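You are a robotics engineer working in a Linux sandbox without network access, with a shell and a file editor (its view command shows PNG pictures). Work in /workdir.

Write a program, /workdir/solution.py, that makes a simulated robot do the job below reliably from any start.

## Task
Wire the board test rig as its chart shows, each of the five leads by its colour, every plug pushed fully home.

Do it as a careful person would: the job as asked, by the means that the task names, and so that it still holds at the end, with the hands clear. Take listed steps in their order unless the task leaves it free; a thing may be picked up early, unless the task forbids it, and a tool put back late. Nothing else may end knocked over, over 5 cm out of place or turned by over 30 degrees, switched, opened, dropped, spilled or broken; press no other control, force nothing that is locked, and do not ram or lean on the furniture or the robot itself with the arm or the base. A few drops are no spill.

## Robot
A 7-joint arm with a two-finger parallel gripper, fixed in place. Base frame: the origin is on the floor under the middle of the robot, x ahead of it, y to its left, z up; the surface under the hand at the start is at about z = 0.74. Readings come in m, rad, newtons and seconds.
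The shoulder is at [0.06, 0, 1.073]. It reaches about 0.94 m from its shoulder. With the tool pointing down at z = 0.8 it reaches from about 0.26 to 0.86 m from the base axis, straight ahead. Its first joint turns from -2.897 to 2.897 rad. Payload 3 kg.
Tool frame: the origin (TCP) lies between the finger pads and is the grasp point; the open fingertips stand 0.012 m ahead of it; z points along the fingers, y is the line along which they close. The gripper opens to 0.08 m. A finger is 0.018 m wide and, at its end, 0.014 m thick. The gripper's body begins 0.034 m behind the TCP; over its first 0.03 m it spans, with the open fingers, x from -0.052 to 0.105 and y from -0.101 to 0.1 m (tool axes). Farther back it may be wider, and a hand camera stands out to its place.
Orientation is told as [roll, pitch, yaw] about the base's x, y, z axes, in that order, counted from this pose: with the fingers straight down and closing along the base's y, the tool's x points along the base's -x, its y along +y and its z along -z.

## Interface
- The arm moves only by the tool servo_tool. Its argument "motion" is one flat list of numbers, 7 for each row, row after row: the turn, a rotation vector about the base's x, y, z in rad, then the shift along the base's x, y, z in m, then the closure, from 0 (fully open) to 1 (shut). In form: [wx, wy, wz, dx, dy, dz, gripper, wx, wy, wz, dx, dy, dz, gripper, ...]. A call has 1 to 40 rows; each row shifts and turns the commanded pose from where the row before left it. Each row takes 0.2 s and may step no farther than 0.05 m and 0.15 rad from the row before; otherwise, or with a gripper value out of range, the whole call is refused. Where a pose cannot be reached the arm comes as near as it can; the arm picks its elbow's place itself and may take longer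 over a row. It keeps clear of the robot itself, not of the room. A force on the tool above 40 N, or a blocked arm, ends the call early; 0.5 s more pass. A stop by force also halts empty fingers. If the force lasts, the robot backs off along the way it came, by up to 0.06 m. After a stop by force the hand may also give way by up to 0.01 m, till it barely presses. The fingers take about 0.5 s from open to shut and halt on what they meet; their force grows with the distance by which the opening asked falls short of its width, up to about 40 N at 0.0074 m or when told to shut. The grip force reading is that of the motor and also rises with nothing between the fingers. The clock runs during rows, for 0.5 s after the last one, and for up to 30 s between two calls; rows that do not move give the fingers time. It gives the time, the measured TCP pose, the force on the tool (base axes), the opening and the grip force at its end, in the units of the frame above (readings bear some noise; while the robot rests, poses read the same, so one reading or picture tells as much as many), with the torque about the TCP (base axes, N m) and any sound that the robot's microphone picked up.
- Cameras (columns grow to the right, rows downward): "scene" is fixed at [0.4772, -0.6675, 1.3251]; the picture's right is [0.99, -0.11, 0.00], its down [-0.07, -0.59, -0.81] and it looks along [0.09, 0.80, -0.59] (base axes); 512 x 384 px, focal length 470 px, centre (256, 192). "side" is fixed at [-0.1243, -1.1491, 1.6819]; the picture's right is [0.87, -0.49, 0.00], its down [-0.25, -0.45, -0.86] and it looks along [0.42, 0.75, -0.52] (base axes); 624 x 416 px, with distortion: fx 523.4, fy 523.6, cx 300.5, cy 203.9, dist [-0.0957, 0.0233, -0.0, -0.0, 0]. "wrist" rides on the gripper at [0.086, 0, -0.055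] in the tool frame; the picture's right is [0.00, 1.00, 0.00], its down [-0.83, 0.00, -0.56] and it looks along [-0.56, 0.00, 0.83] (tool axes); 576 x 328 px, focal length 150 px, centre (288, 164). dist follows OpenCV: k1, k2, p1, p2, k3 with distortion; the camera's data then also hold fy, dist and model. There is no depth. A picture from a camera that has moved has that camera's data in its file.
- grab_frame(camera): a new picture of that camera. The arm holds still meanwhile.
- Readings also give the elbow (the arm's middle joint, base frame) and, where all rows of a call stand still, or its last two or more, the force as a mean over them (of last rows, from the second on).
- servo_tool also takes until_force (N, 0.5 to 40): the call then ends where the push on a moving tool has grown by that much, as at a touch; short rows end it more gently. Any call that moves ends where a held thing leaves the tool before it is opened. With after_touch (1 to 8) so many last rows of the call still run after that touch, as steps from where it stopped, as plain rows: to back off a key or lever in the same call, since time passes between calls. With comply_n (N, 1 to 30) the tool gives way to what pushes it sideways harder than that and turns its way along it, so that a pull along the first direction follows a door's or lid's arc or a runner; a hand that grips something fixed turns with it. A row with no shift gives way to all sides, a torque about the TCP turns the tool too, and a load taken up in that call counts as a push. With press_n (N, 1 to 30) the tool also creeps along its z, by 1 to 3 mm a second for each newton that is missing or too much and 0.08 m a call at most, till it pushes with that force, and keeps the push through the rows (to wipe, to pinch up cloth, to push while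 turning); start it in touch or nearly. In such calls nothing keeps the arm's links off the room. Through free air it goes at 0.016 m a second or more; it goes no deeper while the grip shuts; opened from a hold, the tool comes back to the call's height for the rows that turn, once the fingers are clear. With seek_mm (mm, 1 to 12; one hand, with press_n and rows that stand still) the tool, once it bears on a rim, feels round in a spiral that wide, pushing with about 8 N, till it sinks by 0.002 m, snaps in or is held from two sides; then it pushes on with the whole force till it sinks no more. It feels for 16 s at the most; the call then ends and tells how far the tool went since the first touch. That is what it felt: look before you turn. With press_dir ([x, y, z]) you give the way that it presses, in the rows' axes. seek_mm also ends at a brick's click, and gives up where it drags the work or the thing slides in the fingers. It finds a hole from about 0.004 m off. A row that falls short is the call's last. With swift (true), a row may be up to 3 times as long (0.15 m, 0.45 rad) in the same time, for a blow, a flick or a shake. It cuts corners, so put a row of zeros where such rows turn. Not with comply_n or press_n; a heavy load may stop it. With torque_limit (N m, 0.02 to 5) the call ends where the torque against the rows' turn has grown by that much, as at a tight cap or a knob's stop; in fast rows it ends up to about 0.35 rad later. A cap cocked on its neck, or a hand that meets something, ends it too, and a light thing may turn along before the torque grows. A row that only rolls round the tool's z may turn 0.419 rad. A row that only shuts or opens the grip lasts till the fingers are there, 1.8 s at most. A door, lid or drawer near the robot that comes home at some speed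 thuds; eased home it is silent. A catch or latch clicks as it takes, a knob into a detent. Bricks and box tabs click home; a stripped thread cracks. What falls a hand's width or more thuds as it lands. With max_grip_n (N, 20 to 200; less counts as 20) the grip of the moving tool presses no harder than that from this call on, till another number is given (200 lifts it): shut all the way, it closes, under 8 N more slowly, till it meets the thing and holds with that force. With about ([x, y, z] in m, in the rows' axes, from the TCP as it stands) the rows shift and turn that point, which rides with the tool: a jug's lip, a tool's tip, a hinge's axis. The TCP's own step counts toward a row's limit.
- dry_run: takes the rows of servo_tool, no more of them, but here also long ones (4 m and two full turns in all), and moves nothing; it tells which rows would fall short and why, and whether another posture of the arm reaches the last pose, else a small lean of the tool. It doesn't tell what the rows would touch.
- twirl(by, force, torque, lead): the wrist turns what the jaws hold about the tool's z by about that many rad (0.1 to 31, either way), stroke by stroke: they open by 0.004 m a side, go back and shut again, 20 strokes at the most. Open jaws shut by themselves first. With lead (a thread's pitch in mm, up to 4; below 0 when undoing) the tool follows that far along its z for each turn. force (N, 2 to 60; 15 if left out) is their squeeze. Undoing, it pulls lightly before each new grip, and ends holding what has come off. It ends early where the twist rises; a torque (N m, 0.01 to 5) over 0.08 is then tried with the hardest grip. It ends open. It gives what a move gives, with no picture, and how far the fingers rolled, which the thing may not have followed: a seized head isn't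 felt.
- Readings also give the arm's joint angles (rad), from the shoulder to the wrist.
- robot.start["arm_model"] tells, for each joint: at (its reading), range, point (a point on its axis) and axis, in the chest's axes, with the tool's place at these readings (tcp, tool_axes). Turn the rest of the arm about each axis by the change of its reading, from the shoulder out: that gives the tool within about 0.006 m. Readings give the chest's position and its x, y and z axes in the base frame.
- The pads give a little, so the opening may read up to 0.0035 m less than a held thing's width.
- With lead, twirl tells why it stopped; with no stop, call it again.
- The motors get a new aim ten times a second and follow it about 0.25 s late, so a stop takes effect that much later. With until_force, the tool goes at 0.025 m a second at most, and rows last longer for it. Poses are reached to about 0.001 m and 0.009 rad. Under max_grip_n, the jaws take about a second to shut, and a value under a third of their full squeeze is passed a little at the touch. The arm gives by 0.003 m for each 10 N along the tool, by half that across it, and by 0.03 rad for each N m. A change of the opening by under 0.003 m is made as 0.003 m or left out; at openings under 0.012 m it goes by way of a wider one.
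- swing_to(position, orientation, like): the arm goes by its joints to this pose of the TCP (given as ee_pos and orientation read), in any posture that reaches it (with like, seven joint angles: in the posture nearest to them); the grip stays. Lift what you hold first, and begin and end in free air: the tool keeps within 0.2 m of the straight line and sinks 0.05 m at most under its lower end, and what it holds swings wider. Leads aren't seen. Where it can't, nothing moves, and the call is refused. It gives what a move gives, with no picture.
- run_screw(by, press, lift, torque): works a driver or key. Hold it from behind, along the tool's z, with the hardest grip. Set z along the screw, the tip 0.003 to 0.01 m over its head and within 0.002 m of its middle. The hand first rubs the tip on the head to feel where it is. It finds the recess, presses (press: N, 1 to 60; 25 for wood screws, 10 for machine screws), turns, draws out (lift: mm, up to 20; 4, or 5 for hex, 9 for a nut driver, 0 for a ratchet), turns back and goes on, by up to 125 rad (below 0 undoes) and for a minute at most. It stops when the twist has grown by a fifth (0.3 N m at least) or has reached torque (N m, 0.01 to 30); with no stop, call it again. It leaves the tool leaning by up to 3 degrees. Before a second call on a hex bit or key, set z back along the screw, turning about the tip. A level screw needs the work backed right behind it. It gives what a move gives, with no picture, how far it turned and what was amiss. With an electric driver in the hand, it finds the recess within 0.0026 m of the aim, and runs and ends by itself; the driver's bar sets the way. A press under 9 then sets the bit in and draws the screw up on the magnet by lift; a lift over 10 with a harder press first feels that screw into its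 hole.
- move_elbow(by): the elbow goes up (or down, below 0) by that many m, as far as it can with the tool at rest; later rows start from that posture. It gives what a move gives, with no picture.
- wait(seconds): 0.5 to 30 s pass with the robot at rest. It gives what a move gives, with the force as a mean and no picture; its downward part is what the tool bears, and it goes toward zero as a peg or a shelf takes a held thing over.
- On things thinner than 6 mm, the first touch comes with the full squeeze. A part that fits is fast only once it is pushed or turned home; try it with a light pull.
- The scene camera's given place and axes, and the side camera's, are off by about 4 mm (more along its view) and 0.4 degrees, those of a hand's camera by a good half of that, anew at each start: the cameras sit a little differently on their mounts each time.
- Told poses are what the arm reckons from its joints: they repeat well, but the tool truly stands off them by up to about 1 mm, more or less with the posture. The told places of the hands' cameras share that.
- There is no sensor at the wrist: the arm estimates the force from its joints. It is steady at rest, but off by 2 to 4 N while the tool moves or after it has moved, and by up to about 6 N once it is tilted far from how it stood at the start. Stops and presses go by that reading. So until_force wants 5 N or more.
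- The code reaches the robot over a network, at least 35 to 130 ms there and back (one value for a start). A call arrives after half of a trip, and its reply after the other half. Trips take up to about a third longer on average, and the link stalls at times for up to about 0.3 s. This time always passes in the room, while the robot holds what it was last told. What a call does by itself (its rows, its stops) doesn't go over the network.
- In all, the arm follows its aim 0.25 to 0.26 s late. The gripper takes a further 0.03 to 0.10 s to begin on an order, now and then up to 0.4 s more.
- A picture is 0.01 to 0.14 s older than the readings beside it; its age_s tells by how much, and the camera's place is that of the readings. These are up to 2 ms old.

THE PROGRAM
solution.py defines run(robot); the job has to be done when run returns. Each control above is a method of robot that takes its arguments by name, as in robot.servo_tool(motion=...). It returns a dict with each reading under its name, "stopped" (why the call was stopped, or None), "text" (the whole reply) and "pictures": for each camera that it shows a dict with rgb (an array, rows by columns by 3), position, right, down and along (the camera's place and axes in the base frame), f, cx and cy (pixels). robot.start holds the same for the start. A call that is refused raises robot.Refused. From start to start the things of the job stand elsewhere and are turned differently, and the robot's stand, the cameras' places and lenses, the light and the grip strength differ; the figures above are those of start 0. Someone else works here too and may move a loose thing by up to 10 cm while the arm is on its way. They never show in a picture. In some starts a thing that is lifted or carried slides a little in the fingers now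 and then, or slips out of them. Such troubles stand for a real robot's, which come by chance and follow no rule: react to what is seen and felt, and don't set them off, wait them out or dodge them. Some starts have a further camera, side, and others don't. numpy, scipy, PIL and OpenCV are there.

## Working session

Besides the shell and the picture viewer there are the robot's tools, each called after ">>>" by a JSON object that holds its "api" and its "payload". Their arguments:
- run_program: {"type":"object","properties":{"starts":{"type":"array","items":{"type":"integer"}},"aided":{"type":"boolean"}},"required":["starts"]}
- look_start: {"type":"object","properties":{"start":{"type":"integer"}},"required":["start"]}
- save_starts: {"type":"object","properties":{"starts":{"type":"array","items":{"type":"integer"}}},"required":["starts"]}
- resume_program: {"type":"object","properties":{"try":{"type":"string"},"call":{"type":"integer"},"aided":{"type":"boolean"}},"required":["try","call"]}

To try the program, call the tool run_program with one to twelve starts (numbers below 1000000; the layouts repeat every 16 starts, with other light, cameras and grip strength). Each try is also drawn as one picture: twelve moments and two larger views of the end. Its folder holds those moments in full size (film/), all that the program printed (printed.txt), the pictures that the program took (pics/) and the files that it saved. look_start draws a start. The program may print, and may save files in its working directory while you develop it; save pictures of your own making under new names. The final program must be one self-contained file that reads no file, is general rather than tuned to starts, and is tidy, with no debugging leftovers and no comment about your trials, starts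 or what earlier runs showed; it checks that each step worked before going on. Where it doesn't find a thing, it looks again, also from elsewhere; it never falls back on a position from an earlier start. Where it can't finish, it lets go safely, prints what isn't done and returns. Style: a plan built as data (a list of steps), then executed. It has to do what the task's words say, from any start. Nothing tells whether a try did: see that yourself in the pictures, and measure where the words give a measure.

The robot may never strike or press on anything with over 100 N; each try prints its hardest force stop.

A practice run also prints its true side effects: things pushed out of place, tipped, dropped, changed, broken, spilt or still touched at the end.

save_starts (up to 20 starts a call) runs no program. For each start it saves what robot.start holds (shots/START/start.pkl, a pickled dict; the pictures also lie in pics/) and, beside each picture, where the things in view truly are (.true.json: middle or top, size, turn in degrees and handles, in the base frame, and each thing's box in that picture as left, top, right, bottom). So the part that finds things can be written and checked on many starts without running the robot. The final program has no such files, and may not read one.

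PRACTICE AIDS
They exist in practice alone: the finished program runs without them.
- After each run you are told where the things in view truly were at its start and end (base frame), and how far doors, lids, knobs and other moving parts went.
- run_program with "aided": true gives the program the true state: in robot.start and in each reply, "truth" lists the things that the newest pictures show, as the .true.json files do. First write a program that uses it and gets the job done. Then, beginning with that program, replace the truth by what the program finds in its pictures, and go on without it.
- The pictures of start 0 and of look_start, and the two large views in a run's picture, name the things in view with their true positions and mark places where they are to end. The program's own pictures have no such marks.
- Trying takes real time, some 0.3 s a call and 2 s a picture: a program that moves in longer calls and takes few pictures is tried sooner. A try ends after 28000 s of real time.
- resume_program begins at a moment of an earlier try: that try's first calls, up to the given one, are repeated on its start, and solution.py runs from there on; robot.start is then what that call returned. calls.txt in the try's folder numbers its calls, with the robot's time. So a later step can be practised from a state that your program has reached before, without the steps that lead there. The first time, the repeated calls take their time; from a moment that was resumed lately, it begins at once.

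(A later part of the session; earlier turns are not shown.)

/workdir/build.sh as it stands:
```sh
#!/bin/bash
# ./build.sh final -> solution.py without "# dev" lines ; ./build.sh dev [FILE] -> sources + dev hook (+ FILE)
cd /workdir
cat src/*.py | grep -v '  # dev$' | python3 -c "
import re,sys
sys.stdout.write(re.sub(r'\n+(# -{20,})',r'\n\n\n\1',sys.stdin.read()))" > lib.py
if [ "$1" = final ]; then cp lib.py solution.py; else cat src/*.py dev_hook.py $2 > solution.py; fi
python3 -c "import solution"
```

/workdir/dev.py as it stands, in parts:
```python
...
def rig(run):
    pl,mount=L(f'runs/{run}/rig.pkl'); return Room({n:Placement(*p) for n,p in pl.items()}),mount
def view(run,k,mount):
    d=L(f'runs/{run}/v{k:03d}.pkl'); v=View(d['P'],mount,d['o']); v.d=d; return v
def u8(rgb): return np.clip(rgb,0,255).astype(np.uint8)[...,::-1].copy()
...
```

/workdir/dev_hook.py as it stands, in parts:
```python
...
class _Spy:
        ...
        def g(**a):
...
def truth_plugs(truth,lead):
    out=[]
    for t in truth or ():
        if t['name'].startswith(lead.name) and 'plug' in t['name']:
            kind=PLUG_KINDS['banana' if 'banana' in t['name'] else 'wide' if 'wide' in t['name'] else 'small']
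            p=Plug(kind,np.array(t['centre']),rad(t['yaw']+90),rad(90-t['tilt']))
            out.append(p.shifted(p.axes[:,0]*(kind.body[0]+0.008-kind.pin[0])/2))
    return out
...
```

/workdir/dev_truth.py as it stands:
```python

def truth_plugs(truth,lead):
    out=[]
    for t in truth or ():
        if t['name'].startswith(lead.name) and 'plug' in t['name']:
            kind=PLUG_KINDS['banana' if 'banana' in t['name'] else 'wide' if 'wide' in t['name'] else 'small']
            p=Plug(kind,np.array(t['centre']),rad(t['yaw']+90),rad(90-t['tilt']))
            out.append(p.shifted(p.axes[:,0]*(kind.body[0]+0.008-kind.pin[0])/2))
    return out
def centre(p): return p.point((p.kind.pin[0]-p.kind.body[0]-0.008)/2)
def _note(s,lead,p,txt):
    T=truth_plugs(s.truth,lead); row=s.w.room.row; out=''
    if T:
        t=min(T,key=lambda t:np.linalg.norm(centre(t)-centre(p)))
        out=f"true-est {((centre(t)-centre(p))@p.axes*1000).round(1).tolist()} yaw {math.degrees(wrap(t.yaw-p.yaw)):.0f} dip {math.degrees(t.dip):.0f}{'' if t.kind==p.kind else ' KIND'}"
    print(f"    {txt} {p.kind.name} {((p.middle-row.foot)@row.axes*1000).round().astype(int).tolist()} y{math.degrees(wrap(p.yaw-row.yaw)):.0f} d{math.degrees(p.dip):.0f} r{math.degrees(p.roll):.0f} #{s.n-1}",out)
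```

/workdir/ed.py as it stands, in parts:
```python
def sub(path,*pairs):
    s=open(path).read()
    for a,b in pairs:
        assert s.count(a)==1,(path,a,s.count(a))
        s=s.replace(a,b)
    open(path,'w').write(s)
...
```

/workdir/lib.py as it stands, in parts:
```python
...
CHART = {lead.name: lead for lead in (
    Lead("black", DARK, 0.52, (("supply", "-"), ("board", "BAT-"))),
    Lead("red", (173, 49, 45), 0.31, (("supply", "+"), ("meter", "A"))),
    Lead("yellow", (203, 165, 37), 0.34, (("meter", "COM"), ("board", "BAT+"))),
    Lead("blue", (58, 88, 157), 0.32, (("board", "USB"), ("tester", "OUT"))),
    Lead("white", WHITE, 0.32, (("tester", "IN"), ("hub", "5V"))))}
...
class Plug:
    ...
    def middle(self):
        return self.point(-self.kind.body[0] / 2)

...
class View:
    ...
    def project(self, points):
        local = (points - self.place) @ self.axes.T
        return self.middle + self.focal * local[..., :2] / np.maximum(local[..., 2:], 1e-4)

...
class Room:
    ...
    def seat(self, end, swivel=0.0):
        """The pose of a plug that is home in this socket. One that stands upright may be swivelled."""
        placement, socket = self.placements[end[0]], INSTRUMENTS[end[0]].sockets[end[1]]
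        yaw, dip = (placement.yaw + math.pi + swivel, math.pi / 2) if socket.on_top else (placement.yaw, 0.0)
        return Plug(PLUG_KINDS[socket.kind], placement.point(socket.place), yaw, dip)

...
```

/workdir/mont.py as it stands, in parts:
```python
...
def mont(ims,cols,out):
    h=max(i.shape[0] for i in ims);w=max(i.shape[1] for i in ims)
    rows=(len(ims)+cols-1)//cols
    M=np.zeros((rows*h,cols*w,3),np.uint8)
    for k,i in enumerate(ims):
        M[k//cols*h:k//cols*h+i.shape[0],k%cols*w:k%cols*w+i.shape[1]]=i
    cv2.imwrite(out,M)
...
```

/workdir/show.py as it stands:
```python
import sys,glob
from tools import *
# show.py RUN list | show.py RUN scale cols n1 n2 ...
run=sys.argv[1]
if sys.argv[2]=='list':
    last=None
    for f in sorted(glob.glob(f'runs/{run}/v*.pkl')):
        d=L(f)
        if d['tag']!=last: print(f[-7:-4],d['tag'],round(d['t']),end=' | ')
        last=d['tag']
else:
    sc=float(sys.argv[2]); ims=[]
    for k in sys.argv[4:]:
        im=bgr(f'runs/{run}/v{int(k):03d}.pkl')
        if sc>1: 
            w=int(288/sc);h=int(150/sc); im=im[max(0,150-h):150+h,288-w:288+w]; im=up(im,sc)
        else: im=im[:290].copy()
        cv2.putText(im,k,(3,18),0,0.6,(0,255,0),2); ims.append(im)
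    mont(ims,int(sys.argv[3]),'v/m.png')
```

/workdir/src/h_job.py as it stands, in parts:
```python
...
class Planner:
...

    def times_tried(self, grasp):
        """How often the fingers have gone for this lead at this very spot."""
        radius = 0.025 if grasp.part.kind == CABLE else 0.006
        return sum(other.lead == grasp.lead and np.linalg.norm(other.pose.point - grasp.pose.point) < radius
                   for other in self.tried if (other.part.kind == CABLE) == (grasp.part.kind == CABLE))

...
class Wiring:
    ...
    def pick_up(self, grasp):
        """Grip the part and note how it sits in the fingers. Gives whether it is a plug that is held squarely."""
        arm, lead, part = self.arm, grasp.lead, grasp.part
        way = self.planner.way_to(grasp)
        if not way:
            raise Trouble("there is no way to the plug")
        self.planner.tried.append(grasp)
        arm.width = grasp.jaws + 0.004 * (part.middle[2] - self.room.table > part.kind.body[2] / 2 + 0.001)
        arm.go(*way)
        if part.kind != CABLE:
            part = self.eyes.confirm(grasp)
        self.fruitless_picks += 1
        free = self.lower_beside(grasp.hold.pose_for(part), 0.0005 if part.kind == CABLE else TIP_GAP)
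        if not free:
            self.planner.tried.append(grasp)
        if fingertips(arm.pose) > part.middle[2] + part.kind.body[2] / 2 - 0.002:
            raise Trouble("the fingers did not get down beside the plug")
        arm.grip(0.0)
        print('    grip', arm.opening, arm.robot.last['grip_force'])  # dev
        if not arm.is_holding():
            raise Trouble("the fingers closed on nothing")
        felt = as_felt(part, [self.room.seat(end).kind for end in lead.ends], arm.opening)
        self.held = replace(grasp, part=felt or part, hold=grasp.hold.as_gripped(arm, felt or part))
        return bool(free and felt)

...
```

View /workdir/v/m.png

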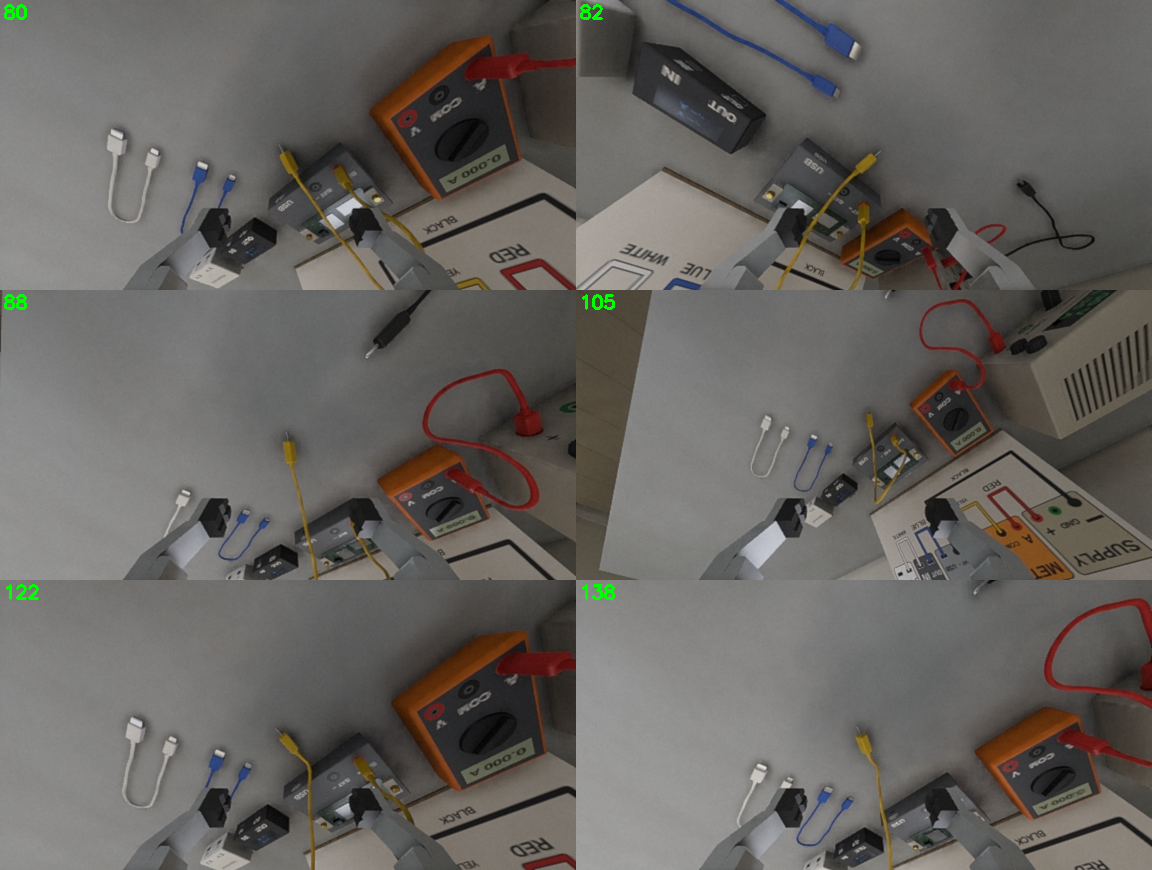

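```bash
cd /workdir && python3 - <<'E'
import glob,os,time,numpy as np
for d in sorted(glob.glob('runs/041*')+glob.glob('runs/036*')):
    t=np.array([os.path.getmtime(f) for f in sorted(glob.glob(d+'/v*.pkl'))]); g=np.diff(t)
    print(d,len(t),time.strftime('%H:%M:%S',time.gmtime(t[-1])),[(int(i),time.strftime('%H:%M:%S',time.gmtime(t[i])),int(g[i])) for i in np.where(g>50)[0]])
E
```

```text
runs/036_start114 194 09:09:48 [(181, '08:59:31', 593)]
runs/036_start121 205 09:09:24 [(194, '08:59:41', 565)]
runs/036_start123 211 08:59:10 []
runs/036_start127 222 09:12:05 [(178, '08:59:15', 601)]
runs/036_start140 231 09:11:58 [(187, '08:59:16', 592)]
runs/041_start130 178 10:33:46 []
runs/041_start136 205 10:53:18 [(165, '10:34:15', 957)]
runs/041_start137 295 10:59:45 [(166, '10:33:59', 979), (214, '10:53:18', 51)]
runs/041_start138 149 10:34:16 [(117, '10:31:00', 116)]
runs/041_start143 277 10:58:14 [(177, '10:34:15', 961)]
runs/041_start158 216 10:55:35 [(154, '10:34:04', 971), (203, '10:53:55', 76)]
```

```bash
cd /workdir && grep -n "tried" src/*.py && python3 - <<'E'
from ed import sub
sub('src/h_job.py',
('''    def times_tried(self, grasp):''','''    def note_try(self, grasp):
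        self.tried.append(replace(grasp, pictures=()))

    def times_tried(self, grasp):'''),
('''        self.planner.tried.append(grasp)
        arm.width''','''        self.planner.note_try(grasp)
        arm.width'''),
('''            self.planner.tried.append(grasp)''','''            self.planner.note_try(grasp)'''))
E
./build.sh dev; sed -n '/connect white 0 1/,/inspect hub/p' runs/041_start137/printed.txt | grep -v "  try \|push" | cut -c1-150 | head -50;  sed -n '/connect_last/,/inspect hub/p' runs/041_start137/printed.txt | grep -v "push" | cut -c1-150 | head -70
```

```text
src/h_job.py:94:        self.tried, self.parked = [], []
src/h_job.py:104:    def times_tried(self, grasp):
src/h_job.py:108:                   for other in self.tried if (other.part.kind == CABLE) == (grasp.part.kind == CABLE))
src/h_job.py:145:                print('      try', self.fits(grasp), self.eyes.in_fingers_way(grasp), self.times_tried(grasp))  # dev
src/h_job.py:146:                if self.fits(grasp) and self.eyes.in_fingers_way(grasp) < 10 and self.times_tried(grasp) < 2:
src/h_job.py:160:                    cost = self.eyes.in_fingers_way(grasp) + 0.6 * rank + 5 * twist + 80 * self.times_tried(grasp)
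src/h_job.py:291:        self.planner.tried.append(grasp)
src/h_job.py:299:            self.planner.tried.append(grasp)
connect white 0 1 1069.0
    find 0.89 wide [-157, -292, 4] y78 d0 r0 #146 true-est [0.6, 1.1, -0.4] yaw 0 dip 0
    find 0.84 small [-115, -298, 4] y78 d0 r0 #146 true-est [0.8, 1.3, 0.1] yaw -0 dip 0
    shift grasp cable 0.054 skew 0.0 cov 0.031 51 180 [-8.   0.   7.1]
    touch -0.1
    grip 0.0029 27.3
    aside [-210. -390.    2.] 0
    find 0.79 wide [-215, -337, 4] y70 d0 r0 #153 true-est [0.0, 0.5, -0.4] yaw -0 dip 0
    find 0.43 wide [-210, -339, 4] y-60 d0 r0 #153 true-est [-6.4, -3.0, -0.4] yaw 130 dip 0
    find 0.35 wide [-271, -476, -2] y88 d-3 r55 #156 true-est [128.7, -37.4, 52.1] yaw -7 dip 0 KIND
    find 0.40 small [-213, -404, 0] y89 d-3 r53 #159 true-est [55.9, -6.1, 7.8] yaw -8 dip 0
    TANGLED
    shift grasp cable 0.07 skew 0.0 cov 0.0 89 180 [-8.   0.   7.1]
    touch 3.7
    touch 3.6
Trouble in step ('connect', 'white', 0, 1): the fingers did not get down beside the plug
connect white 0 1 1218.1
    find 0.81 wide [-215, -338, 4] y70 d0 r0 #166 true-est [0.4, 0.6, -0.4] yaw 0 dip 0
    find 0.42 wide [-211, -340, 8] y-57 d-8 r-15 #166 true-est [-7.1, -0.7, -3.5] yaw 127 dip 0
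    TANGLED
    shift grasp cable 0.1 skew 0.0 cov 0.0 98 180 [-8.   0.   7.1]
    touch 0.1
    [stop] 1320.3 stopped in row 2: the force on the tool passed its limit at  [-0.3, 0.8, 1.2] [0.4185, -0.2776, 0.7525]
    grip 0.0183 0.1
    aside [-300. -450.    2.] 0
    find 0.88 small [-221, -381, 4] y64 d0 r0 #173 true-est [0.0, 0.7, 0.1] yaw -0 dip 0
    find 0.90 wide [-263, -372, 4] y66 d0 r0 #173 true-est [-0.4, 0.9, -0.4] yaw 0 dip 0
    hover 0.79 small [-221, -381, 4] y64 d0 r0 #174 true-est [0.0, 0.7, 0.1] yaw -0 dip 0
    touch 0.1
    grip 0.0122 27.1
    in hand 0.0122 IN sw -0 small [-16, -348, 13] y0 d-0 r0 #175 true-est [0.2, -0.3, 1.4] yaw -0 dip -1
    find 0.93 wide [-258, -318, 4] y138 d0 r0 #182 true-est [1.2, -0.1, -0.4] yaw -1 dip 0
    hover 0.90 wide [-258, -318, 4] y138 d0 r0 #183 true-est [1.2, -0.1, -0.4] yaw -1 dip 0
    touch 0.1
    grip 0.0151 27.0
    in hand 0.0154 5V sw -0 wide [-20, -424, 14] y-0 d0 r0 #184 true-est [0.7, 0.4, -0.2] yaw 0 dip 0
inspect hub 1530.3
connect_last black 1596.2
    find 0.37 banana [1, -117, 3] y90 d2 r-18 #211 true-est [142.6, 42.9, 25.1] yaw -124 dip 9
    find -1.00 banana [21, -334, 13] y166 d-55 r10 #214 true-est [81.4, -353.2, -66.4] yaw 160 dip 9
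    spread 180 0
    aside [-120.   60.    6.] 0
    find 0.62 banana [-120, 61, 8] y7 d-2 r26 #221 true-est [1.5, 0.1, -0.9] yaw -0 dip 0
    find 0.26 banana [-184, 108, 3] y93 d-0 r-21 #224 true-est [-52.6, -62.7, -18.3] yaw -86 dip 0
    find 0.64 banana [-120, 61, 8] y7 d0 r13 #235 true-est [1.1, 0.6, -0.4] yaw -0 dip 0
    find 0.38 banana [-5, -179, 16] y-97 d-11 r6 #238 true-est [-203.7, -57.0, 37.5] yaw 86 dip 6
    TANGLED
    shift grasp cable 0.103 skew 0.0 cov 0.0 99 180 [-8.   0.   7.1]
    touch 0.1
    grip 0.0026 27.2
    aside [-270.   60.    2.] 0
    find 0.66 banana [-80, 45, 9] y4 d4 r11 #245 true-est [3.1, -0.2, -0.3] yaw -1 dip 8
    find 0.72 banana [-124, 61, 6] y21 d0 r0 #245 true-est [0.6, 0.6, 2.2] yaw 0 dip 0
      try True 41 0
      try True 34 0
    shift grasp banana 0.0 skew 0.0 cov 0.0 28 180 [-21.     0.     7.65]
    hover 0.28 banana [-124, 61, 6] y21 d0 r0 #246 true-est [0.6, 0.6, 2.2] yaw 0 dip 0
Trouble in step ('connect_last', 'black'): the plug is no longer where it was
connect_last black 1993.0
    find 0.67 banana [-80, 45, 9] y4 d5 r11 #253 true-est [3.6, -0.4, -0.0] yaw -1 dip 8
    find 0.78 banana [-124, 61, 8] y21 d-0 r25 #253 true-est [1.0, 0.2, -0.2] yaw -0 dip 0
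      try True 57 0
      try True 59 0
      try True 42 1
      try True 39 0
    shift grasp banana 0.0 skew 0.0 cov 0.0 37 160 [-9.734   0.     14.1894]
    hover 0.58 banana [-124, 61, 8] y21 d-0 r25 #254 true-est [1.0, 0.2, -0.2] yaw -0 dip 0
    grip 0.0113 27.3
    aside [-120.  120.    6.] -30
    find 0.81 banana [-138, 113, 7] y53 d2 r34 #261 true-est [0.6, 1.1, -0.1] yaw 1 dip 0
    find 0.76 banana [-76, 42, 8] y4 d-2 r-16 #264 true-est [4.4, 0.6, -0.3] yaw 2 dip 1
      try True 61 0
      try True 60 0
      try True 0 0
    hover 0.82 banana [-138, 113, 7] y53 d2 r34 #265 true-est [0.6, 1.1, -0.1] yaw 1 dip 0
    grip 0.0113 27.2
    in hand 0.0113 - sw -0 banana [-30, 189, 26] y0 d0 r0 #266 true-est [1.1, 0.4, -1.1] yaw 1 dip -3
    find 0.75 banana [-76, 42, 7] y3 d-2 r-20 #273 true-est [3.9, 0.6, 0.4] yaw 3 dip 1
      try True 67 0
      try True 59 0
    shift grasp cable 0.053 skew 0.0 cov 0.0 50 180 [-8.   0.   7.1]
    touch 0.1
    grip 0.0029 26.4
    aside [-150.  -30.    2.] 0
    find 0.90 banana [-76, -145, 6] y-9 d0 r0 #280 true-est [0.8, 0.4, 0.2] yaw 0 dip 0
      try True 0 0
    hover 0.90 banana [-76, -145, 6] y-9 d0 r0 #281 true-est [0.8, 0.4, 0.2] yaw 0 dip 0
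    touch -0.1
    grip 0.0113 26.6
    in hand 0.0113 BAT- sw -0 banana [26, -152, 71] y-180 d90 r0 #282 true-est [0.4, -0.1, 0.6] yaw 1 dip 89
inspect hub 2386.7
```

```bash
cd /workdir && sed -n '/connect yellow/,/inspect hub/p' runs/041_start143/printed.txt | grep -v "push\|touch 0" | cut -c1-130 | head -120
```

```text
connect yellow 1 0 715.2
    find 0.93 banana [-97, -167, 5] y120 d0 r0 #100 true-est [0.7, 0.1, 0.5] yaw 0 dip 0
    find 0.95 banana [-61, -146, 5] y121 d0 r0 #100 true-est [-0.1, 0.4, 0.5] yaw 0 dip 0
      try False 0 0
      try False 0 0
      try False 0 0
      try False 0 0
    shift grasp banana 0.0 skew 0.0 cov 0.0 -11 180 [-14.     0.     7.65]
    hover 0.93 banana [-97, -167, 5] y120 d0 r0 #101 true-est [0.7, 0.1, 0.5] yaw 0 dip 0
    touch -0.1
    grip 0.0113 32.2
    aside [-150. -150.    6.] 0
    find 0.95 banana [-63, -146, 5] y110 d0 r0 #108 true-est [0.5, 0.4, 0.5] yaw 1 dip 0
    find 0.94 banana [-150, -150, 5] y126 d0 r0 #111 true-est [-0.4, 0.2, 0.5] yaw 1 dip 0
      try False 0 0
      try False 0 0
      try True 0 0
    hover 0.91 banana [-150, -150, 5] y126 d0 r0 #112 true-est [-0.4, 0.2, 0.5] yaw 1 dip 0
    grip 0.0115 32.3
    in hand 0.0113 BAT+ sw -0 banana [25, -111, 71] y180 d90 r0 #113 true-est [-0.1, 0.4, 0.3] yaw 0 dip 89
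    find 0.92 banana [-23, -135, 14] y-162 d28 r16 #120 true-est [0.7, 0.9, -0.1] yaw -19 dip 28
    shift grasp banana 0.0 skew 0.0 cov 0.0 -3 0 [14.    0.    7.65]
    hover 0.89 banana [-23, -135, 14] y-162 d28 r16 #121 true-est [0.7, 0.9, -0.1] yaw -19 dip 28
    grip 0.0152 32.2
    aside [-210. -120.    6.] 0
    find 0.92 banana [-128, -143, 8] y-173 d4 r2 #128 true-est [-0.1, 0.3, 0.5] yaw 0 dip 0
      try True 0 0
    hover 0.85 banana [-128, -143, 8] y-173 d4 r2 #129 true-est [-0.1, 0.3, 0.5] yaw 0 dip 0
    grip 0.0113 31.7
    in hand 0.0113 COM sw 45 banana [17, -1, 80] y-136 d90 r0 #130 true-est [1.6, 0.6, -0.9] yaw -3 dip 85
draw_out white 0.11 (-190, -340, 0) 1037.7
    find 0.86 small [-133, -278, 3] y74 d0 r0 #137 true-est [0.1, -0.7, 0.4] yaw -1 dip 0
    find 0.90 wide [-173, -266, 4] y73 d0 r0 #137 true-est [-0.8, -0.7, -0.1] yaw -0 dip 0
connect blue 0 1 1076.9
    find 0.96 wide [-31, -255, 4] y64 d0 r0 #144 true-est [-0.6, -1.0, -0.1] yaw 0 dip 0
    find 0.95 small [7, -273, 3] y63 d0 r0 #144 true-est [-0.4, -0.3, 0.4] yaw 1 dip 0
    shift grasp cable 0.079 skew 0.0 cov 0.0 68 180 [-8.   0.   7.1]
    touch -0.0
    grip 0.0025 31.7
    aside [-150. -510.    2.] 0
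    find 0.45 wide [-129, -440, 11] y76 d-0 r10 #151 true-est [-7.6, -1.4, 1.0] yaw -3 dip -7 KIND
    find 0.45 wide [-129, -440, 11] y76 d-1 r9 #151 true-est [-7.0, -1.5, 0.9] yaw -3 dip -7 KIND
    find 0.44 wide [-128, -439, 10] y76 d1 r10 #162 true-est [-8.1, -1.2, 1.6] yaw -3 dip -7 KIND
    [short] [2.0363 5.0672 0.1328] [ 0.  -0.3  0.3] [-0.557, 0.731, 0.202, 1.478, -0.129, 1.011, 0.454] clock: 1242.9
Trouble in step ('connect', 'blue', 0, 1): the arm fell short of its goal
connect blue 0 1 1252.1
    find 0.45 wide [-129, -440, 11] y76 d-1 r8 #169 true-est [-7.5, -1.3, 0.9] yaw -3 dip -7 KIND
    find 0.45 wide [-129, -440, 11] y76 d-1 r8 #169 true-est [-7.0, -1.4, 0.8] yaw -3 dip -7 KIND
    find 0.45 wide [-128, -439, 11] y76 d1 r10 #180 true-est [-8.3, -1.1, 1.5] yaw -3 dip -7 KIND
    find 0.24 wide [55, -328, 32] y-90 d-10 r10 #183 true-est [91.7, -181.5, -13.7] yaw 142 dip 0
    TANGLED
    shift grasp cable 0.08 skew 0.0 cov 0.0 90 180 [-8.   0.   7.1]
    touch -0.0
    grip 0.0023 32.1
    aside [-240. -510.    2.] 0
    find 0.95 small [-217, -451, 3] y70 d0 r0 #190 true-est [-0.2, -0.4, 1.4] yaw -0 dip 3
    find 0.96 wide [-176, -479, 4] y32 d0 r0 #190 true-est [-0.5, -0.6, -0.1] yaw 0 dip 0
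      try True 0 0
    hover 0.94 wide [-176, -479, 4] y32 d0 r0 #191 true-est [-0.5, -0.6, -0.1] yaw 0 dip 0
    touch -0.2
    grip 0.0152 31.7
    in hand 0.0152 OUT sw -0 wide [-18, -303, 13] y0 d0 r0 #192 true-est [0.7, -0.3, 1.1] yaw -0 dip 0
    find 0.95 small [-204, -326, 7] y163 d10 r5 #199 true-est [0.3, 1.0, -1.2] yaw -1 dip 10
      try True 58 0
      try True 58 0
      try True 56 0
      try True 56 0
    shift grasp small 0.0 skew 0.0 cov 0.0 -6 20 [ 1.5666  0.     13.2387]
    hover 0.95 small [-204, -326, 7] y163 d10 r5 #200 true-est [0.3, 1.0, -1.2] yaw -1 dip 10
    grip 0.012 31.8
    aside [-150. -210.    4.] -30
    find 0.95 small [-149, -210, 3] y124 d0 r0 #207 true-est [0.8, 0.2, 0.4] yaw -0 dip 0
      try True 0 0
    hover 0.95 small [-149, -210, 3] y124 d0 r0 #208 true-est [0.8, 0.2, 0.4] yaw -0 dip 0
    grip 0.0122 31.3
    in hand 0.0122 USB sw -0 small [-26, -202, 13] y-0 d-0 r0 #209 true-est [1.3, -0.4, 1.0] yaw 0 dip -2
connect white 0 1 1675.8
    find 0.85 small [-135, -276, 3] y70 d0 r0 #216 true-est [-0.1, -1.2, 0.4] yaw -1 dip 0
    find 0.90 wide [-173, -266, 4] y73 d0 r0 #216 true-est [-0.3, -0.4, -0.1] yaw -0 dip 0
      try True 87 0
      try True 40 0
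      try True 87 0
      try True 40 0
      try True 0 0
    hover 0.89 wide [-173, -266, 4] y73 d0 r0 #217 true-est [-0.3, -0.4, -0.1] yaw -0 dip 0
    touch -0.0
    grip 0.0152 32.0
    in hand 0.0152 5V sw -0 wide [-18, -425, 15] y0 d-0 r0 #218 true-est [0.4, -0.9, 1.3] yaw 1 dip -1
    find 0.85 small [-148, -281, 3] y103 d0 r0 #225 true-est [-0.5, -0.5, 0.4] yaw -0 dip 0
      try True 70 0
      try True 70 0
      try True 70 0
      try True 27 0
    shift grasp small 0.0 skew 0.0 cov 0.0 -5 160 [-1.5666  0.     13.2387]
    hover 0.82 small [-148, -281, 3] y103 d0 r0 #226 true-est [-0.5, -0.5, 0.4] yaw -0 dip 0
    grip 0.0122 32.1
    aside [-180. -270.    4.] 0
    find 0.86 small [-172, -280, 3] y119 d0 r0 #233 true-est [-0.3, -0.3, 0.4] yaw -1 dip 0
      try True 44 0
      try True 34 0
      try True 61 0
      try True 46 0
    shift grasp small 0.0 skew 0.0 cov 0.0 -5 20 [ 1.5666  0.     13.2387]
    hover 0.87 small [-172, -280, 3] y119 d0 r0 #234 true-est [-0.3, -0.3, 0.4] yaw -1 dip 0
    grip 0.0122 32.4
    aside [-210. -330.    4.] 0
    find 0.84 small [-208, -332, 3] y134 d0 r0 #241 true-est [-0.3, 0.2, 0.4] yaw -0 dip 0
      try True 0 0
    hover 0.87 small [-208, -332, 3] y134 d0 r0 #242 true-est [-0.3, 0.2, 0.4] yaw -0 dip 0
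    grip 0.0122 32.4
    in hand 0.0122 IN sw -0 small [-17, -346, 14] y0 d-0 r0 #243 true-est [1.0, -1.2, 1.1] yaw 1 dip -1
inspect hub 2009.7
```

```bash
cd /workdir && python3 show.py 041_start137 list | tr '|' '\n' | sed -n '/check supply/,+2p' | head -4; sed -n '/set_aside/,/connect yellow/p' runs/041_start137/printed.txt | cut -c1-130; python3 - <<'E'
from dev import *
run='041_start137'; room,mount=rig(run); ims=[]
for k in range(195,212):
    v=view(run,k,mount)
    if not v.d['tag'].startswith('find black'): continue
    T=truth_plugs(v.d['truth'],CHART['black'])
    T=[t for t in T if np.linalg.norm(t.middle-room.seat(('supply','-')).middle)>0.02]
    if not T: continue
    c=v.project(T[0].middle[None])[0].astype(int); print(k,((T[0].middle-room.row.foot)@room.row.axes*1000).round(),c)
    if not(0<c[0]<576 and 0<c[1]<280): continue
    c+=80; im=cv2.copyMakeBorder(u8(v.d['P']['rgb']),80,80,80,80,cv2.BORDER_CONSTANT)
    im=cv2.resize(im[c[1]-60:c[1]+60,c[0]-60:c[0]+60],None,fx=3,fy=3,interpolation=cv2.INTER_CUBIC); cv2.putText(im,str(k),(3,14),0,0.5,(0,255,0),1); ims.append(im)
mont(ims,4,'v/m.png')
E
```

```text
 195 check supply 1591 
 197 find black 1601 
 246 hover black 1983 
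 293 check supply 2448 
set_aside black (-220, 90, 0) 531.5
    find 0.78 banana [-51, -42, 9] y-87 d19 r-10 #78 true-est [-0.1, 0.1, 0.3] yaw 1 dip 19
    shift grasp cable 0.183 skew 0.0 cov 0.078 106 0 [8.  0.  7.1]
    grip 0.0026 26.8
    aside [-210.  180.    2.] 30
    find 0.78 banana [16, 188, 25] y2 d2 r2 #85 true-est [-1.4, -0.3, 0.7] yaw -2 dip 0
    find 0.36 banana [-11, -13, 6] y-91 d0 r0 #96 true-est [-43.7, -38.4, 2.2] yaw 57 dip 9
connect yellow 1 0 689.5
197 [-51.  30.   8.] [256 179]
198 [-51.  30.   8.] [340 179]
199 [-51.  30.   8.] [424 180]
200 [-51.  30.   8.] [509 180]
201 [-51.  30.   8.] [430 259]
202 [-51.  30.   8.] [364 293]
203 [-51.  30.   8.] [430  69]
204 [-51.  30.   8.] [447 181]
205 [-51.  30.   8.] [320 165]
206 [-51.  30.   8.] [268 235]
207 [-51.  30.   8.] [205 191]
208 [-51.  30.   8.] [264 251]
209 [-51.  30.   8.] [361  52]
210 [-51.  30.   8.] [375 143]
211 [-51.  30.   8.] [356 194]
```

View /workdir/v/m.png

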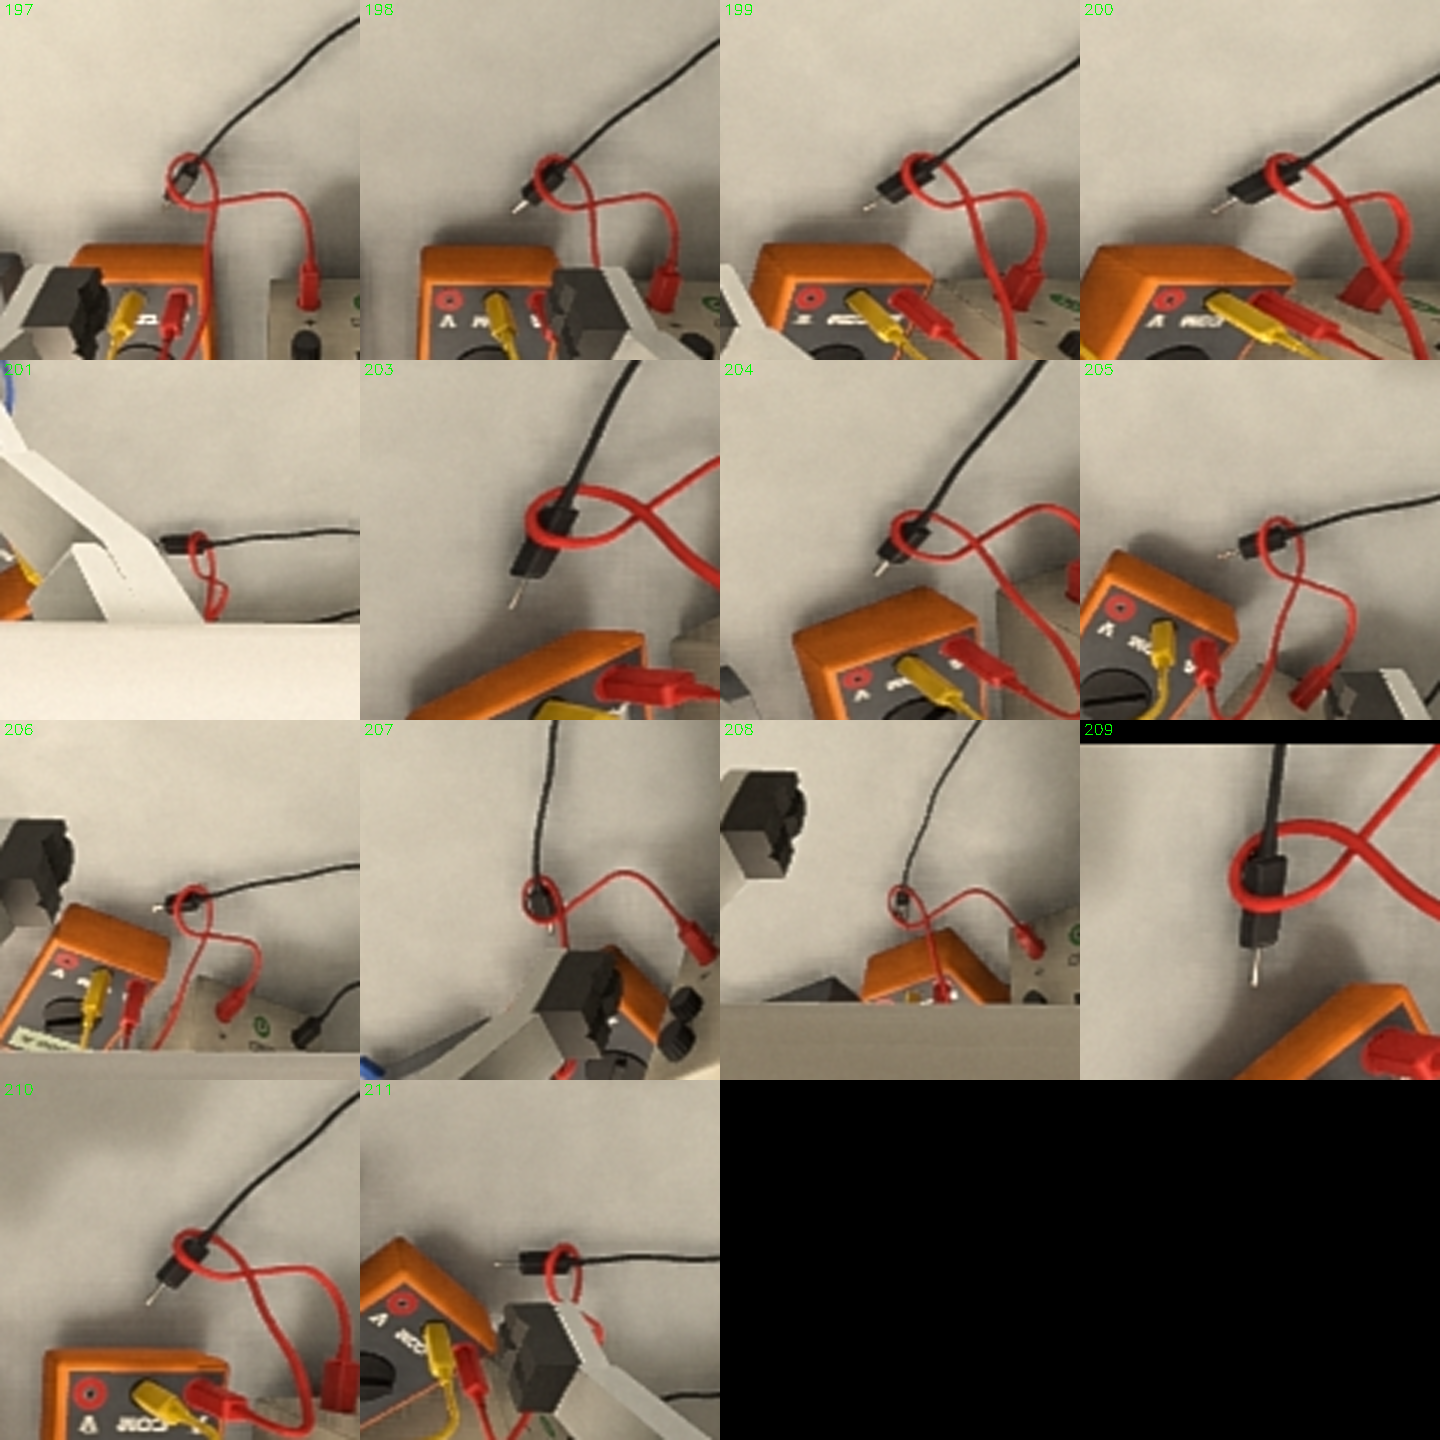

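```bash
cd /workdir && rm -f runs/02[3-7]*/v*.pkl.bak; (setsid nohup sh -c 'for i in $(seq 400); do echo "$(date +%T) $(free -m | awk "/Mem/{print \$3}") $(ps -eo rss,cmd | grep "robot_lin[k]" | awk "{printf \"%d \", \$1/1024}")"; sleep 20; done' > /tmp/mem.log 2>&1 &) ; sleep 1; cat /tmp/mem.log
```

```text
bash: line 272: setsid: command not found
```

>>> {"api": "run_program", "payload": {"starts": [154,146,171,153,159,174], "aided": true}}

```text
start 154: the program ran to its end; ended at 1626 s after 1362 calls; force stops 0; side effects: none; picture: runs/042_start154/film.png
truly, at the start (base frame, m): red test lead middle [0.248, 0.453, 0.743]; red banana plug middle [0.317, 0.38, 0.746], turned -125.0 degrees; red banana plug middle [0.341, 0.415, 0.746], turned -125.0 degrees; yellow test lead middle [0.469, 0.328, 0.744]; yellow banana plug middle [0.412, 0.418, 0.746], turned 5.0 degrees; yellow banana plug middle [0.454, 0.422, 0.746], turned 5.0 degrees; black test lead middle [0.278, 0.632, 0.742]; black banana plug middle [0.386, 0.525, 0.746], turned -127.0 degrees; black banana plug middle [0.411, 0.558, 0.746], turned -127.0 degrees; white usb lead middle [0.568, 0.225, 0.742]; white wide usb plug middle [0.478, 0.262, 0.744], turned 55.0 degrees; white small usb plug middle [0.503, 0.296, 0.744], turned 55.0 degrees; blue usb lead middle [0.622, 0.324, 0.742]; blue wide usb plug middle [0.525, 0.355, 0.744], turned 61.0 degrees; blue small usb plug middle [0.546, 0.391, 0.744], turned 61.0 degrees
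truly, at the end (base frame, m): red test lead middle [0.343, 0.619, 0.776]; red banana plug middle [0.399, 0.638, 0.787], turned 135.0 degrees; red banana plug middle [0.341, 0.697, 0.766], turned -45.0 degrees; yellow test lead middle [0.483, 0.565, 0.803]; yellow banana plug middle [0.419, 0.617, 0.787], turned 179.0 degrees; yellow banana plug middle [0.504, 0.544, 0.779], turned 134.0 degrees; black test lead middle [0.386, 0.601, 0.782]; black banana plug middle [0.287, 0.751, 0.766], turned -45.0 degrees; black banana plug middle [0.531, 0.517, 0.779], turned 135.0 degrees; white usb lead middle [0.624, 0.275, 0.746]; white wide usb plug middle [0.713, 0.309, 0.754], turned -45.0 degrees; white small usb plug middle [0.657, 0.364, 0.752], turned -45.0 degrees; blue usb lead middle [0.538, 0.359, 0.747]; blue wide usb plug middle [0.626, 0.396, 0.753], turned -45.0 degrees; blue small usb plug middle [0.548, 0.46, 0.753], turned -44.0 degrees
                                                                                                                                                                                                                                                                                                                                                                                                                                                                                                                                                                                                                                                                                                                                                                                                                                                                                                                                                                                                                                                                                                                                                                                                                                                                                                                                                                                                                                                                                           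                                                                                                                                                                                                                                                                                                                                                                                                                                                                                                                                                                                                                                                                                                                                                                                                                                                                                                                                                                                                                                                                                                       .

start 146: the program ran to its end; ended at 1595 s after 1394 calls; force stops 0; side effects: none; picture: runs/042_start146/film.png
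truly, at the start (base frame, m): red test lead middle [0.308, 0.487, 0.743]; red banana plug middle [0.339, 0.392, 0.746], turned -150.0 degrees; red banana plug middle [0.375, 0.413, 0.746], turned -150.0 degrees; yellow test lead middle [0.505, 0.451, 0.743]; yellow banana plug middle [0.428, 0.523, 0.746], turned 35.0 degrees; yellow banana plug middle [0.463, 0.548, 0.746], turned 35.0 degrees; black test lead middle [0.453, 0.531, 0.744]; black banana plug middle [0.509, 0.387, 0.746], turned -136.0 degrees; black banana plug middle [0.54, 0.416, 0.746], turned -137.0 degrees; white usb lead middle [0.737, 0.201, 0.742]; white wide usb plug middle [0.64, 0.207, 0.744], turned 74.0 degrees; white small usb plug middle [0.652, 0.248, 0.744], turned 74.0 degrees; blue usb lead middle [0.713, 0.344, 0.742]; blue wide usb plug middle [0.617, 0.357, 0.744], turned 80.0 degrees; blue small usb plug middle [0.624, 0.398, 0.744], turned 80.0 degrees
truly, at the end (base frame, m): red test lead middle [0.449, 0.583, 0.779]; red banana plug middle [0.505, 0.602, 0.787], turned 136.0 degrees; red banana plug middle [0.447, 0.662, 0.766], turned -45.0 degrees; yellow test lead middle [0.588, 0.532, 0.793]; yellow banana plug middle [0.61, 0.508, 0.779], turned 134.0 degrees; yellow banana plug middle [0.525, 0.582, 0.787], turned 89.0 degrees; black test lead middle [0.483, 0.601, 0.799]; black banana plug middle [0.393, 0.715, 0.766], turned -45.0 degrees; black banana plug middle [0.637, 0.481, 0.779], turned 138.0 degrees; white usb lead middle [0.742, 0.234, 0.747]; white wide usb plug middle [0.819, 0.274, 0.754], turned -45.0 degrees; white small usb plug middle [0.763, 0.329, 0.753], turned -45.0 degrees; blue usb lead middle [0.641, 0.324, 0.746]; blue wide usb plug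 middle [0.732, 0.36, 0.753], turned -45.0 degrees; blue small usb plug middle [0.654, 0.424, 0.753], turned -45.0 degrees
                                                                                                                                                                                                                                                                                                                                                                                                                                                                                                                                                                                                                                                                                                                                                                                                                                                                                                                                                                                                                                                                                                                                                                                                                                                                                                                                                                                                                                                                                                                                                                                                                                                                                                                                                                                                                                                                                                                                                                                                                                                                                                                                                                                                                                                                                                                                                                     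                                                                                                                                                                                                                             .

start 171: the program ran to its end; ended at 2027 s after 1758 calls; force stops 0; side effects: none; picture: runs/042_start171/film.png
truly, at the start (base frame, m): red test lead middle [0.327, 0.63, 0.743]; red banana plug middle [0.36, 0.535, 0.746], turned -149.0 degrees; red banana plug middle [0.396, 0.557, 0.746], turned -149.0 degrees; yellow test lead middle [0.538, 0.321, 0.743]; yellow banana plug middle [0.482, 0.41, 0.746], turned 21.0 degrees; yellow banana plug middle [0.521, 0.425, 0.746], turned 21.0 degrees; black test lead middle [0.365, 0.615, 0.745]; black banana plug middle [0.476, 0.515, 0.746], turned -123.0 degrees; black banana plug middle [0.499, 0.55, 0.746], turned -123.0 degrees; white usb lead middle [0.646, 0.198, 0.742]; white wide usb plug middle [0.593, 0.279, 0.744], turned 20.0 degrees; white small usb plug middle [0.633, 0.294, 0.744], turned 20.0 degrees; blue usb lead middle [0.676, 0.302, 0.742]; blue wide usb plug middle [0.599, 0.369, 0.744], turned 37.0 degrees; blue small usb plug middle [0.633, 0.394, 0.744], turned 37.0 degrees
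truly, at the end (base frame, m): red test lead middle [0.41, 0.618, 0.786]; red banana plug middle [0.469, 0.638, 0.787], turned 139.0 degrees; red banana plug middle [0.412, 0.697, 0.766], turned -45.0 degrees; yellow test lead middle [0.564, 0.613, 0.841]; yellow banana plug middle [0.49, 0.618, 0.787], turned -89.0 degrees; yellow banana plug middle [0.575, 0.543, 0.779], turned 135.0 degrees; black test lead middle [0.431, 0.59, 0.771]; black banana plug middle [0.602, 0.517, 0.779], turned 137.0 degrees; black banana plug middle [0.358, 0.751, 0.766], turned -45.0 degrees; white usb lead middle [0.701, 0.272, 0.747]; white wide usb plug middle [0.783, 0.309, 0.754], turned -45.0 degrees; white small usb plug middle [0.728, 0.364, 0.753], turned -45.0 degrees; blue usb lead middle [0.613, 0.36, 0.746]; blue wide usb plug middle [0.697, 0.396, 0.753], turned -45.0 degrees; blue small usb plug middle [0.618, 0.46, 0.753], turned -45.0 degrees
                                                                                                                                                                                                                                                                                                                                                                                                                                                                                                                                                                                                                                                                                                                                                                                                                                                                                                                                                                                                                                                                                                                                                                                                                                                                                                                                                                                                                                                                                               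                                                                                                                                                                                                                                                                                                                                                                                                                                                                                                                                                                                                                                                                                                                                                                                                                                                                                                                                                                                                                                                                                                   .

start 153: the program ran to its end; ended at 1387 s after 1218 calls; force stops 1, the hardest at 40 N; side effects: none; picture: runs/042_start153/film.png
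truly, at the start (base frame, m): red test lead middle [0.56, 0.336, 0.744]; red banana plug middle [0.523, 0.244, 0.746], turned 162.0 degrees; red banana plug middle [0.491, 0.281, 0.746], turned 117.0 degrees; yellow test lead middle [0.482, -0.093, 0.743]; yellow banana plug middle [0.482, 0.012, 0.746], turned -11.0 degrees; yellow banana plug middle [0.523, 0.004, 0.746], turned -11.0 degrees; black test lead middle [0.605, 0.245, 0.743]; black banana plug middle [0.581, 0.096, 0.746], turned 174.0 degrees; black banana plug middle [0.623, 0.093, 0.746], turned 179.0 degrees; white usb lead middle [0.51, -0.247, 0.742]; white wide usb plug middle [0.509, -0.15, 0.744], turned -12.0 degrees; white small usb plug middle [0.55, -0.159, 0.744], turned -12.0 degrees; blue usb lead middle [0.655, -0.328, 0.742]; blue wide usb plug middle [0.608, -0.239, 0.744], turned 19.0 degrees; blue small usb plug middle [0.648, -0.226, 0.744], turned 19.0 degrees
truly, at the end (base frame, m): red test lead middle [0.618, 0.201, 0.791]; red banana plug middle [0.684, 0.252, 0.766], turned -90.0 degrees; red banana plug middle [0.683, 0.169, 0.787], turned 96.0 degrees; yellow test lead middle [0.732, 0.086, 0.842]; yellow banana plug middle [0.683, 0.14, 0.787], turned -135.0 degrees; yellow banana plug middle [0.691, 0.028, 0.779], turned 90.0 degrees; black test lead middle [0.623, 0.163, 0.775]; black banana plug middle [0.691, -0.01, 0.779], turned 90.0 degrees; black banana plug middle [0.684, 0.328, 0.766], turned -90.0 degrees; white usb lead middle [0.585, -0.247, 0.747]; white wide usb plug middle [0.673, -0.285, 0.754], turned -90.0 degrees; white small usb plug middle [0.672, -0.207, 0.753], turned -90.0 degrees; blue usb lead middle [0.586, -0.127, 0.747]; blue wide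 usb plug middle [0.673, -0.163, 0.753], turned -90.0 degrees; blue small usb plug middle [0.662, -0.062, 0.753], turned -90.0 degrees
                                                                                                                                                                                                                                                                                                                                                                                                                                                                                                                                                                                                                                                                                                                                                                                                                                                                                                                                                                                                                                                                                                                                                                                                                                                                                                                                                                                                                                                                                                                                                                                                                                                                                                                                                                                                                                                                                                                                                                                                                                                                                                                                                                                                                                                                                                                                                         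                                                                                                                                                                                                                                         .

start 159: the program ran to its end; ended at 1784 s after 1493 calls; force stops 0; side effects: none; picture: runs/042_start159/film.png
truly, at the start (base frame, m): red test lead middle [0.47, 0.152, 0.743]; red banana plug middle [0.436, 0.058, 0.746], turned 173.0 degrees; red banana plug middle [0.478, 0.053, 0.746], turned 173.0 degrees; yellow test lead middle [0.594, -0.206, 0.743]; yellow banana plug middle [0.567, -0.124, 0.746], turned 31.0 degrees; yellow banana plug middle [0.603, -0.102, 0.746], turned 31.0 degrees; black test lead middle [0.617, 0.163, 0.742]; black banana plug middle [0.578, 0.022, 0.746], turned 161.0 degrees; black banana plug middle [0.618, 0.008, 0.746], turned 161.0 degrees; white usb lead middle [0.486, -0.322, 0.742]; white wide usb plug middle [0.493, -0.226, 0.744], turned -17.0 degrees; white small usb plug middle [0.533, -0.238, 0.744], turned -17.0 degrees; blue usb lead middle [0.611, -0.313, 0.742]; blue wide usb plug middle [0.636, -0.215, 0.744], turned -26.0 degrees; blue small usb plug middle [0.673, -0.233, 0.744], turned -26.0 degrees
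truly, at the end (base frame, m): red test lead middle [0.631, 0.096, 0.776]; red banana plug middle [0.683, 0.069, 0.787], turned 90.0 degrees; red banana plug middle [0.684, 0.152, 0.766], turned -90.0 degrees; yellow test lead middle [0.681, -0.034, 0.794]; yellow banana plug middle [0.691, -0.072, 0.78], turned 92.0 degrees; yellow banana plug middle [0.683, 0.04, 0.787], turned 135.0 degrees; black test lead middle [0.645, 0.054, 0.777]; black banana plug middle [0.684, 0.228, 0.766], turned -90.0 degrees; black banana plug middle [0.691, -0.109, 0.779], turned 89.0 degrees; white usb lead middle [0.587, -0.348, 0.747]; white wide usb plug middle [0.673, -0.385, 0.754], turned -90.0 degrees; white small usb plug middle [0.672, -0.307, 0.753], turned -90.0 degrees; blue usb lead middle [0.579, -0.217, 0.747]; blue wide usb plug middle [0.673, -0.263, 0.753], turned -90.0 degrees; blue small usb plug middle [0.662, -0.162, 0.753], turned -90.0 degrees
                                                                                                                                                                                                                                                                                                                                                                                                                                                                                                                                                                                                                                                                                                                                                                                                                                                                                                                                                                                                                                                                                                                                                                                                                                                                                                                                                                                                                                                                                      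                                                                                                                                                                                                                                                                                                                                                                                                                                                                                                                                                                                                                                                                                                                                                                                                                                                                                                                                                                                                                                                                                                            .

start 174: the program ran to its end; ended at 1798 s after 1508 calls; force stops 0; side effects: none; picture: runs/042_start174/film.png
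truly, at the start (base frame, m): red test lead middle [0.239, 0.538, 0.743]; red banana plug middle [0.321, 0.481, 0.746], turned -112.0 degrees; red banana plug middle [0.337, 0.52, 0.746], turned -112.0 degrees; yellow test lead middle [0.499, 0.29, 0.743]; yellow banana plug middle [0.395, 0.279, 0.746], turned 85.0 degrees; yellow banana plug middle [0.399, 0.32, 0.746], turned 85.0 degrees; black test lead middle [0.382, 0.531, 0.742]; black banana plug middle [0.491, 0.422, 0.746], turned -110.0 degrees; black banana plug middle [0.506, 0.462, 0.746], turned -110.0 degrees; white usb lead middle [0.643, 0.198, 0.742]; white wide usb plug middle [0.548, 0.216, 0.744], turned 68.0 degrees; white small usb plug middle [0.559, 0.239, 0.744], turned 78.0 degrees; blue usb lead middle [0.732, 0.232, 0.742]; blue wide usb plug middle [0.651, 0.293, 0.744], turned 41.0 degrees; blue small usb plug middle [0.683, 0.321, 0.744], turned 41.0 degrees
truly, at the end (base frame, m): red test lead middle [0.394, 0.591, 0.776]; red banana plug middle [0.376, 0.662, 0.766], turned -45.0 degrees; red banana plug middle [0.434, 0.602, 0.787], turned 136.0 degrees; yellow test lead middle [0.528, 0.583, 0.832]; yellow banana plug middle [0.455, 0.582, 0.787], turned -90.0 degrees; yellow banana plug middle [0.54, 0.508, 0.779], turned 135.0 degrees; black test lead middle [0.409, 0.587, 0.781]; black banana plug middle [0.567, 0.482, 0.779], turned 135.0 degrees; black banana plug middle [0.322, 0.715, 0.766], turned -45.0 degrees; white usb lead middle [0.659, 0.239, 0.747]; white wide usb plug middle [0.748, 0.274, 0.754], turned -45.0 degrees; white small usb plug middle [0.693, 0.329, 0.753], turned -45.0 degrees; blue usb lead middle [0.565, 0.325, 0.747]; blue wide usb plug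 middle [0.662, 0.36, 0.753], turned -45.0 degrees; blue small usb plug middle [0.583, 0.424, 0.753], turned -45.0 degrees
                                                                                                                                                                                                                                                                                                                                                                                                                                                                                                                                                                                                                                                                                                                                                                                                                                                                                                                                                                                                                                                                                                                                                                                                                                                                                                                                                                                                                                                                                                                                                                                                                                                                                                                                                                                                                                                                                                                                                                                                                                                                                                                                                                                                                                                                                                                                                                     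                                                                                                                                                                                                                             .
```

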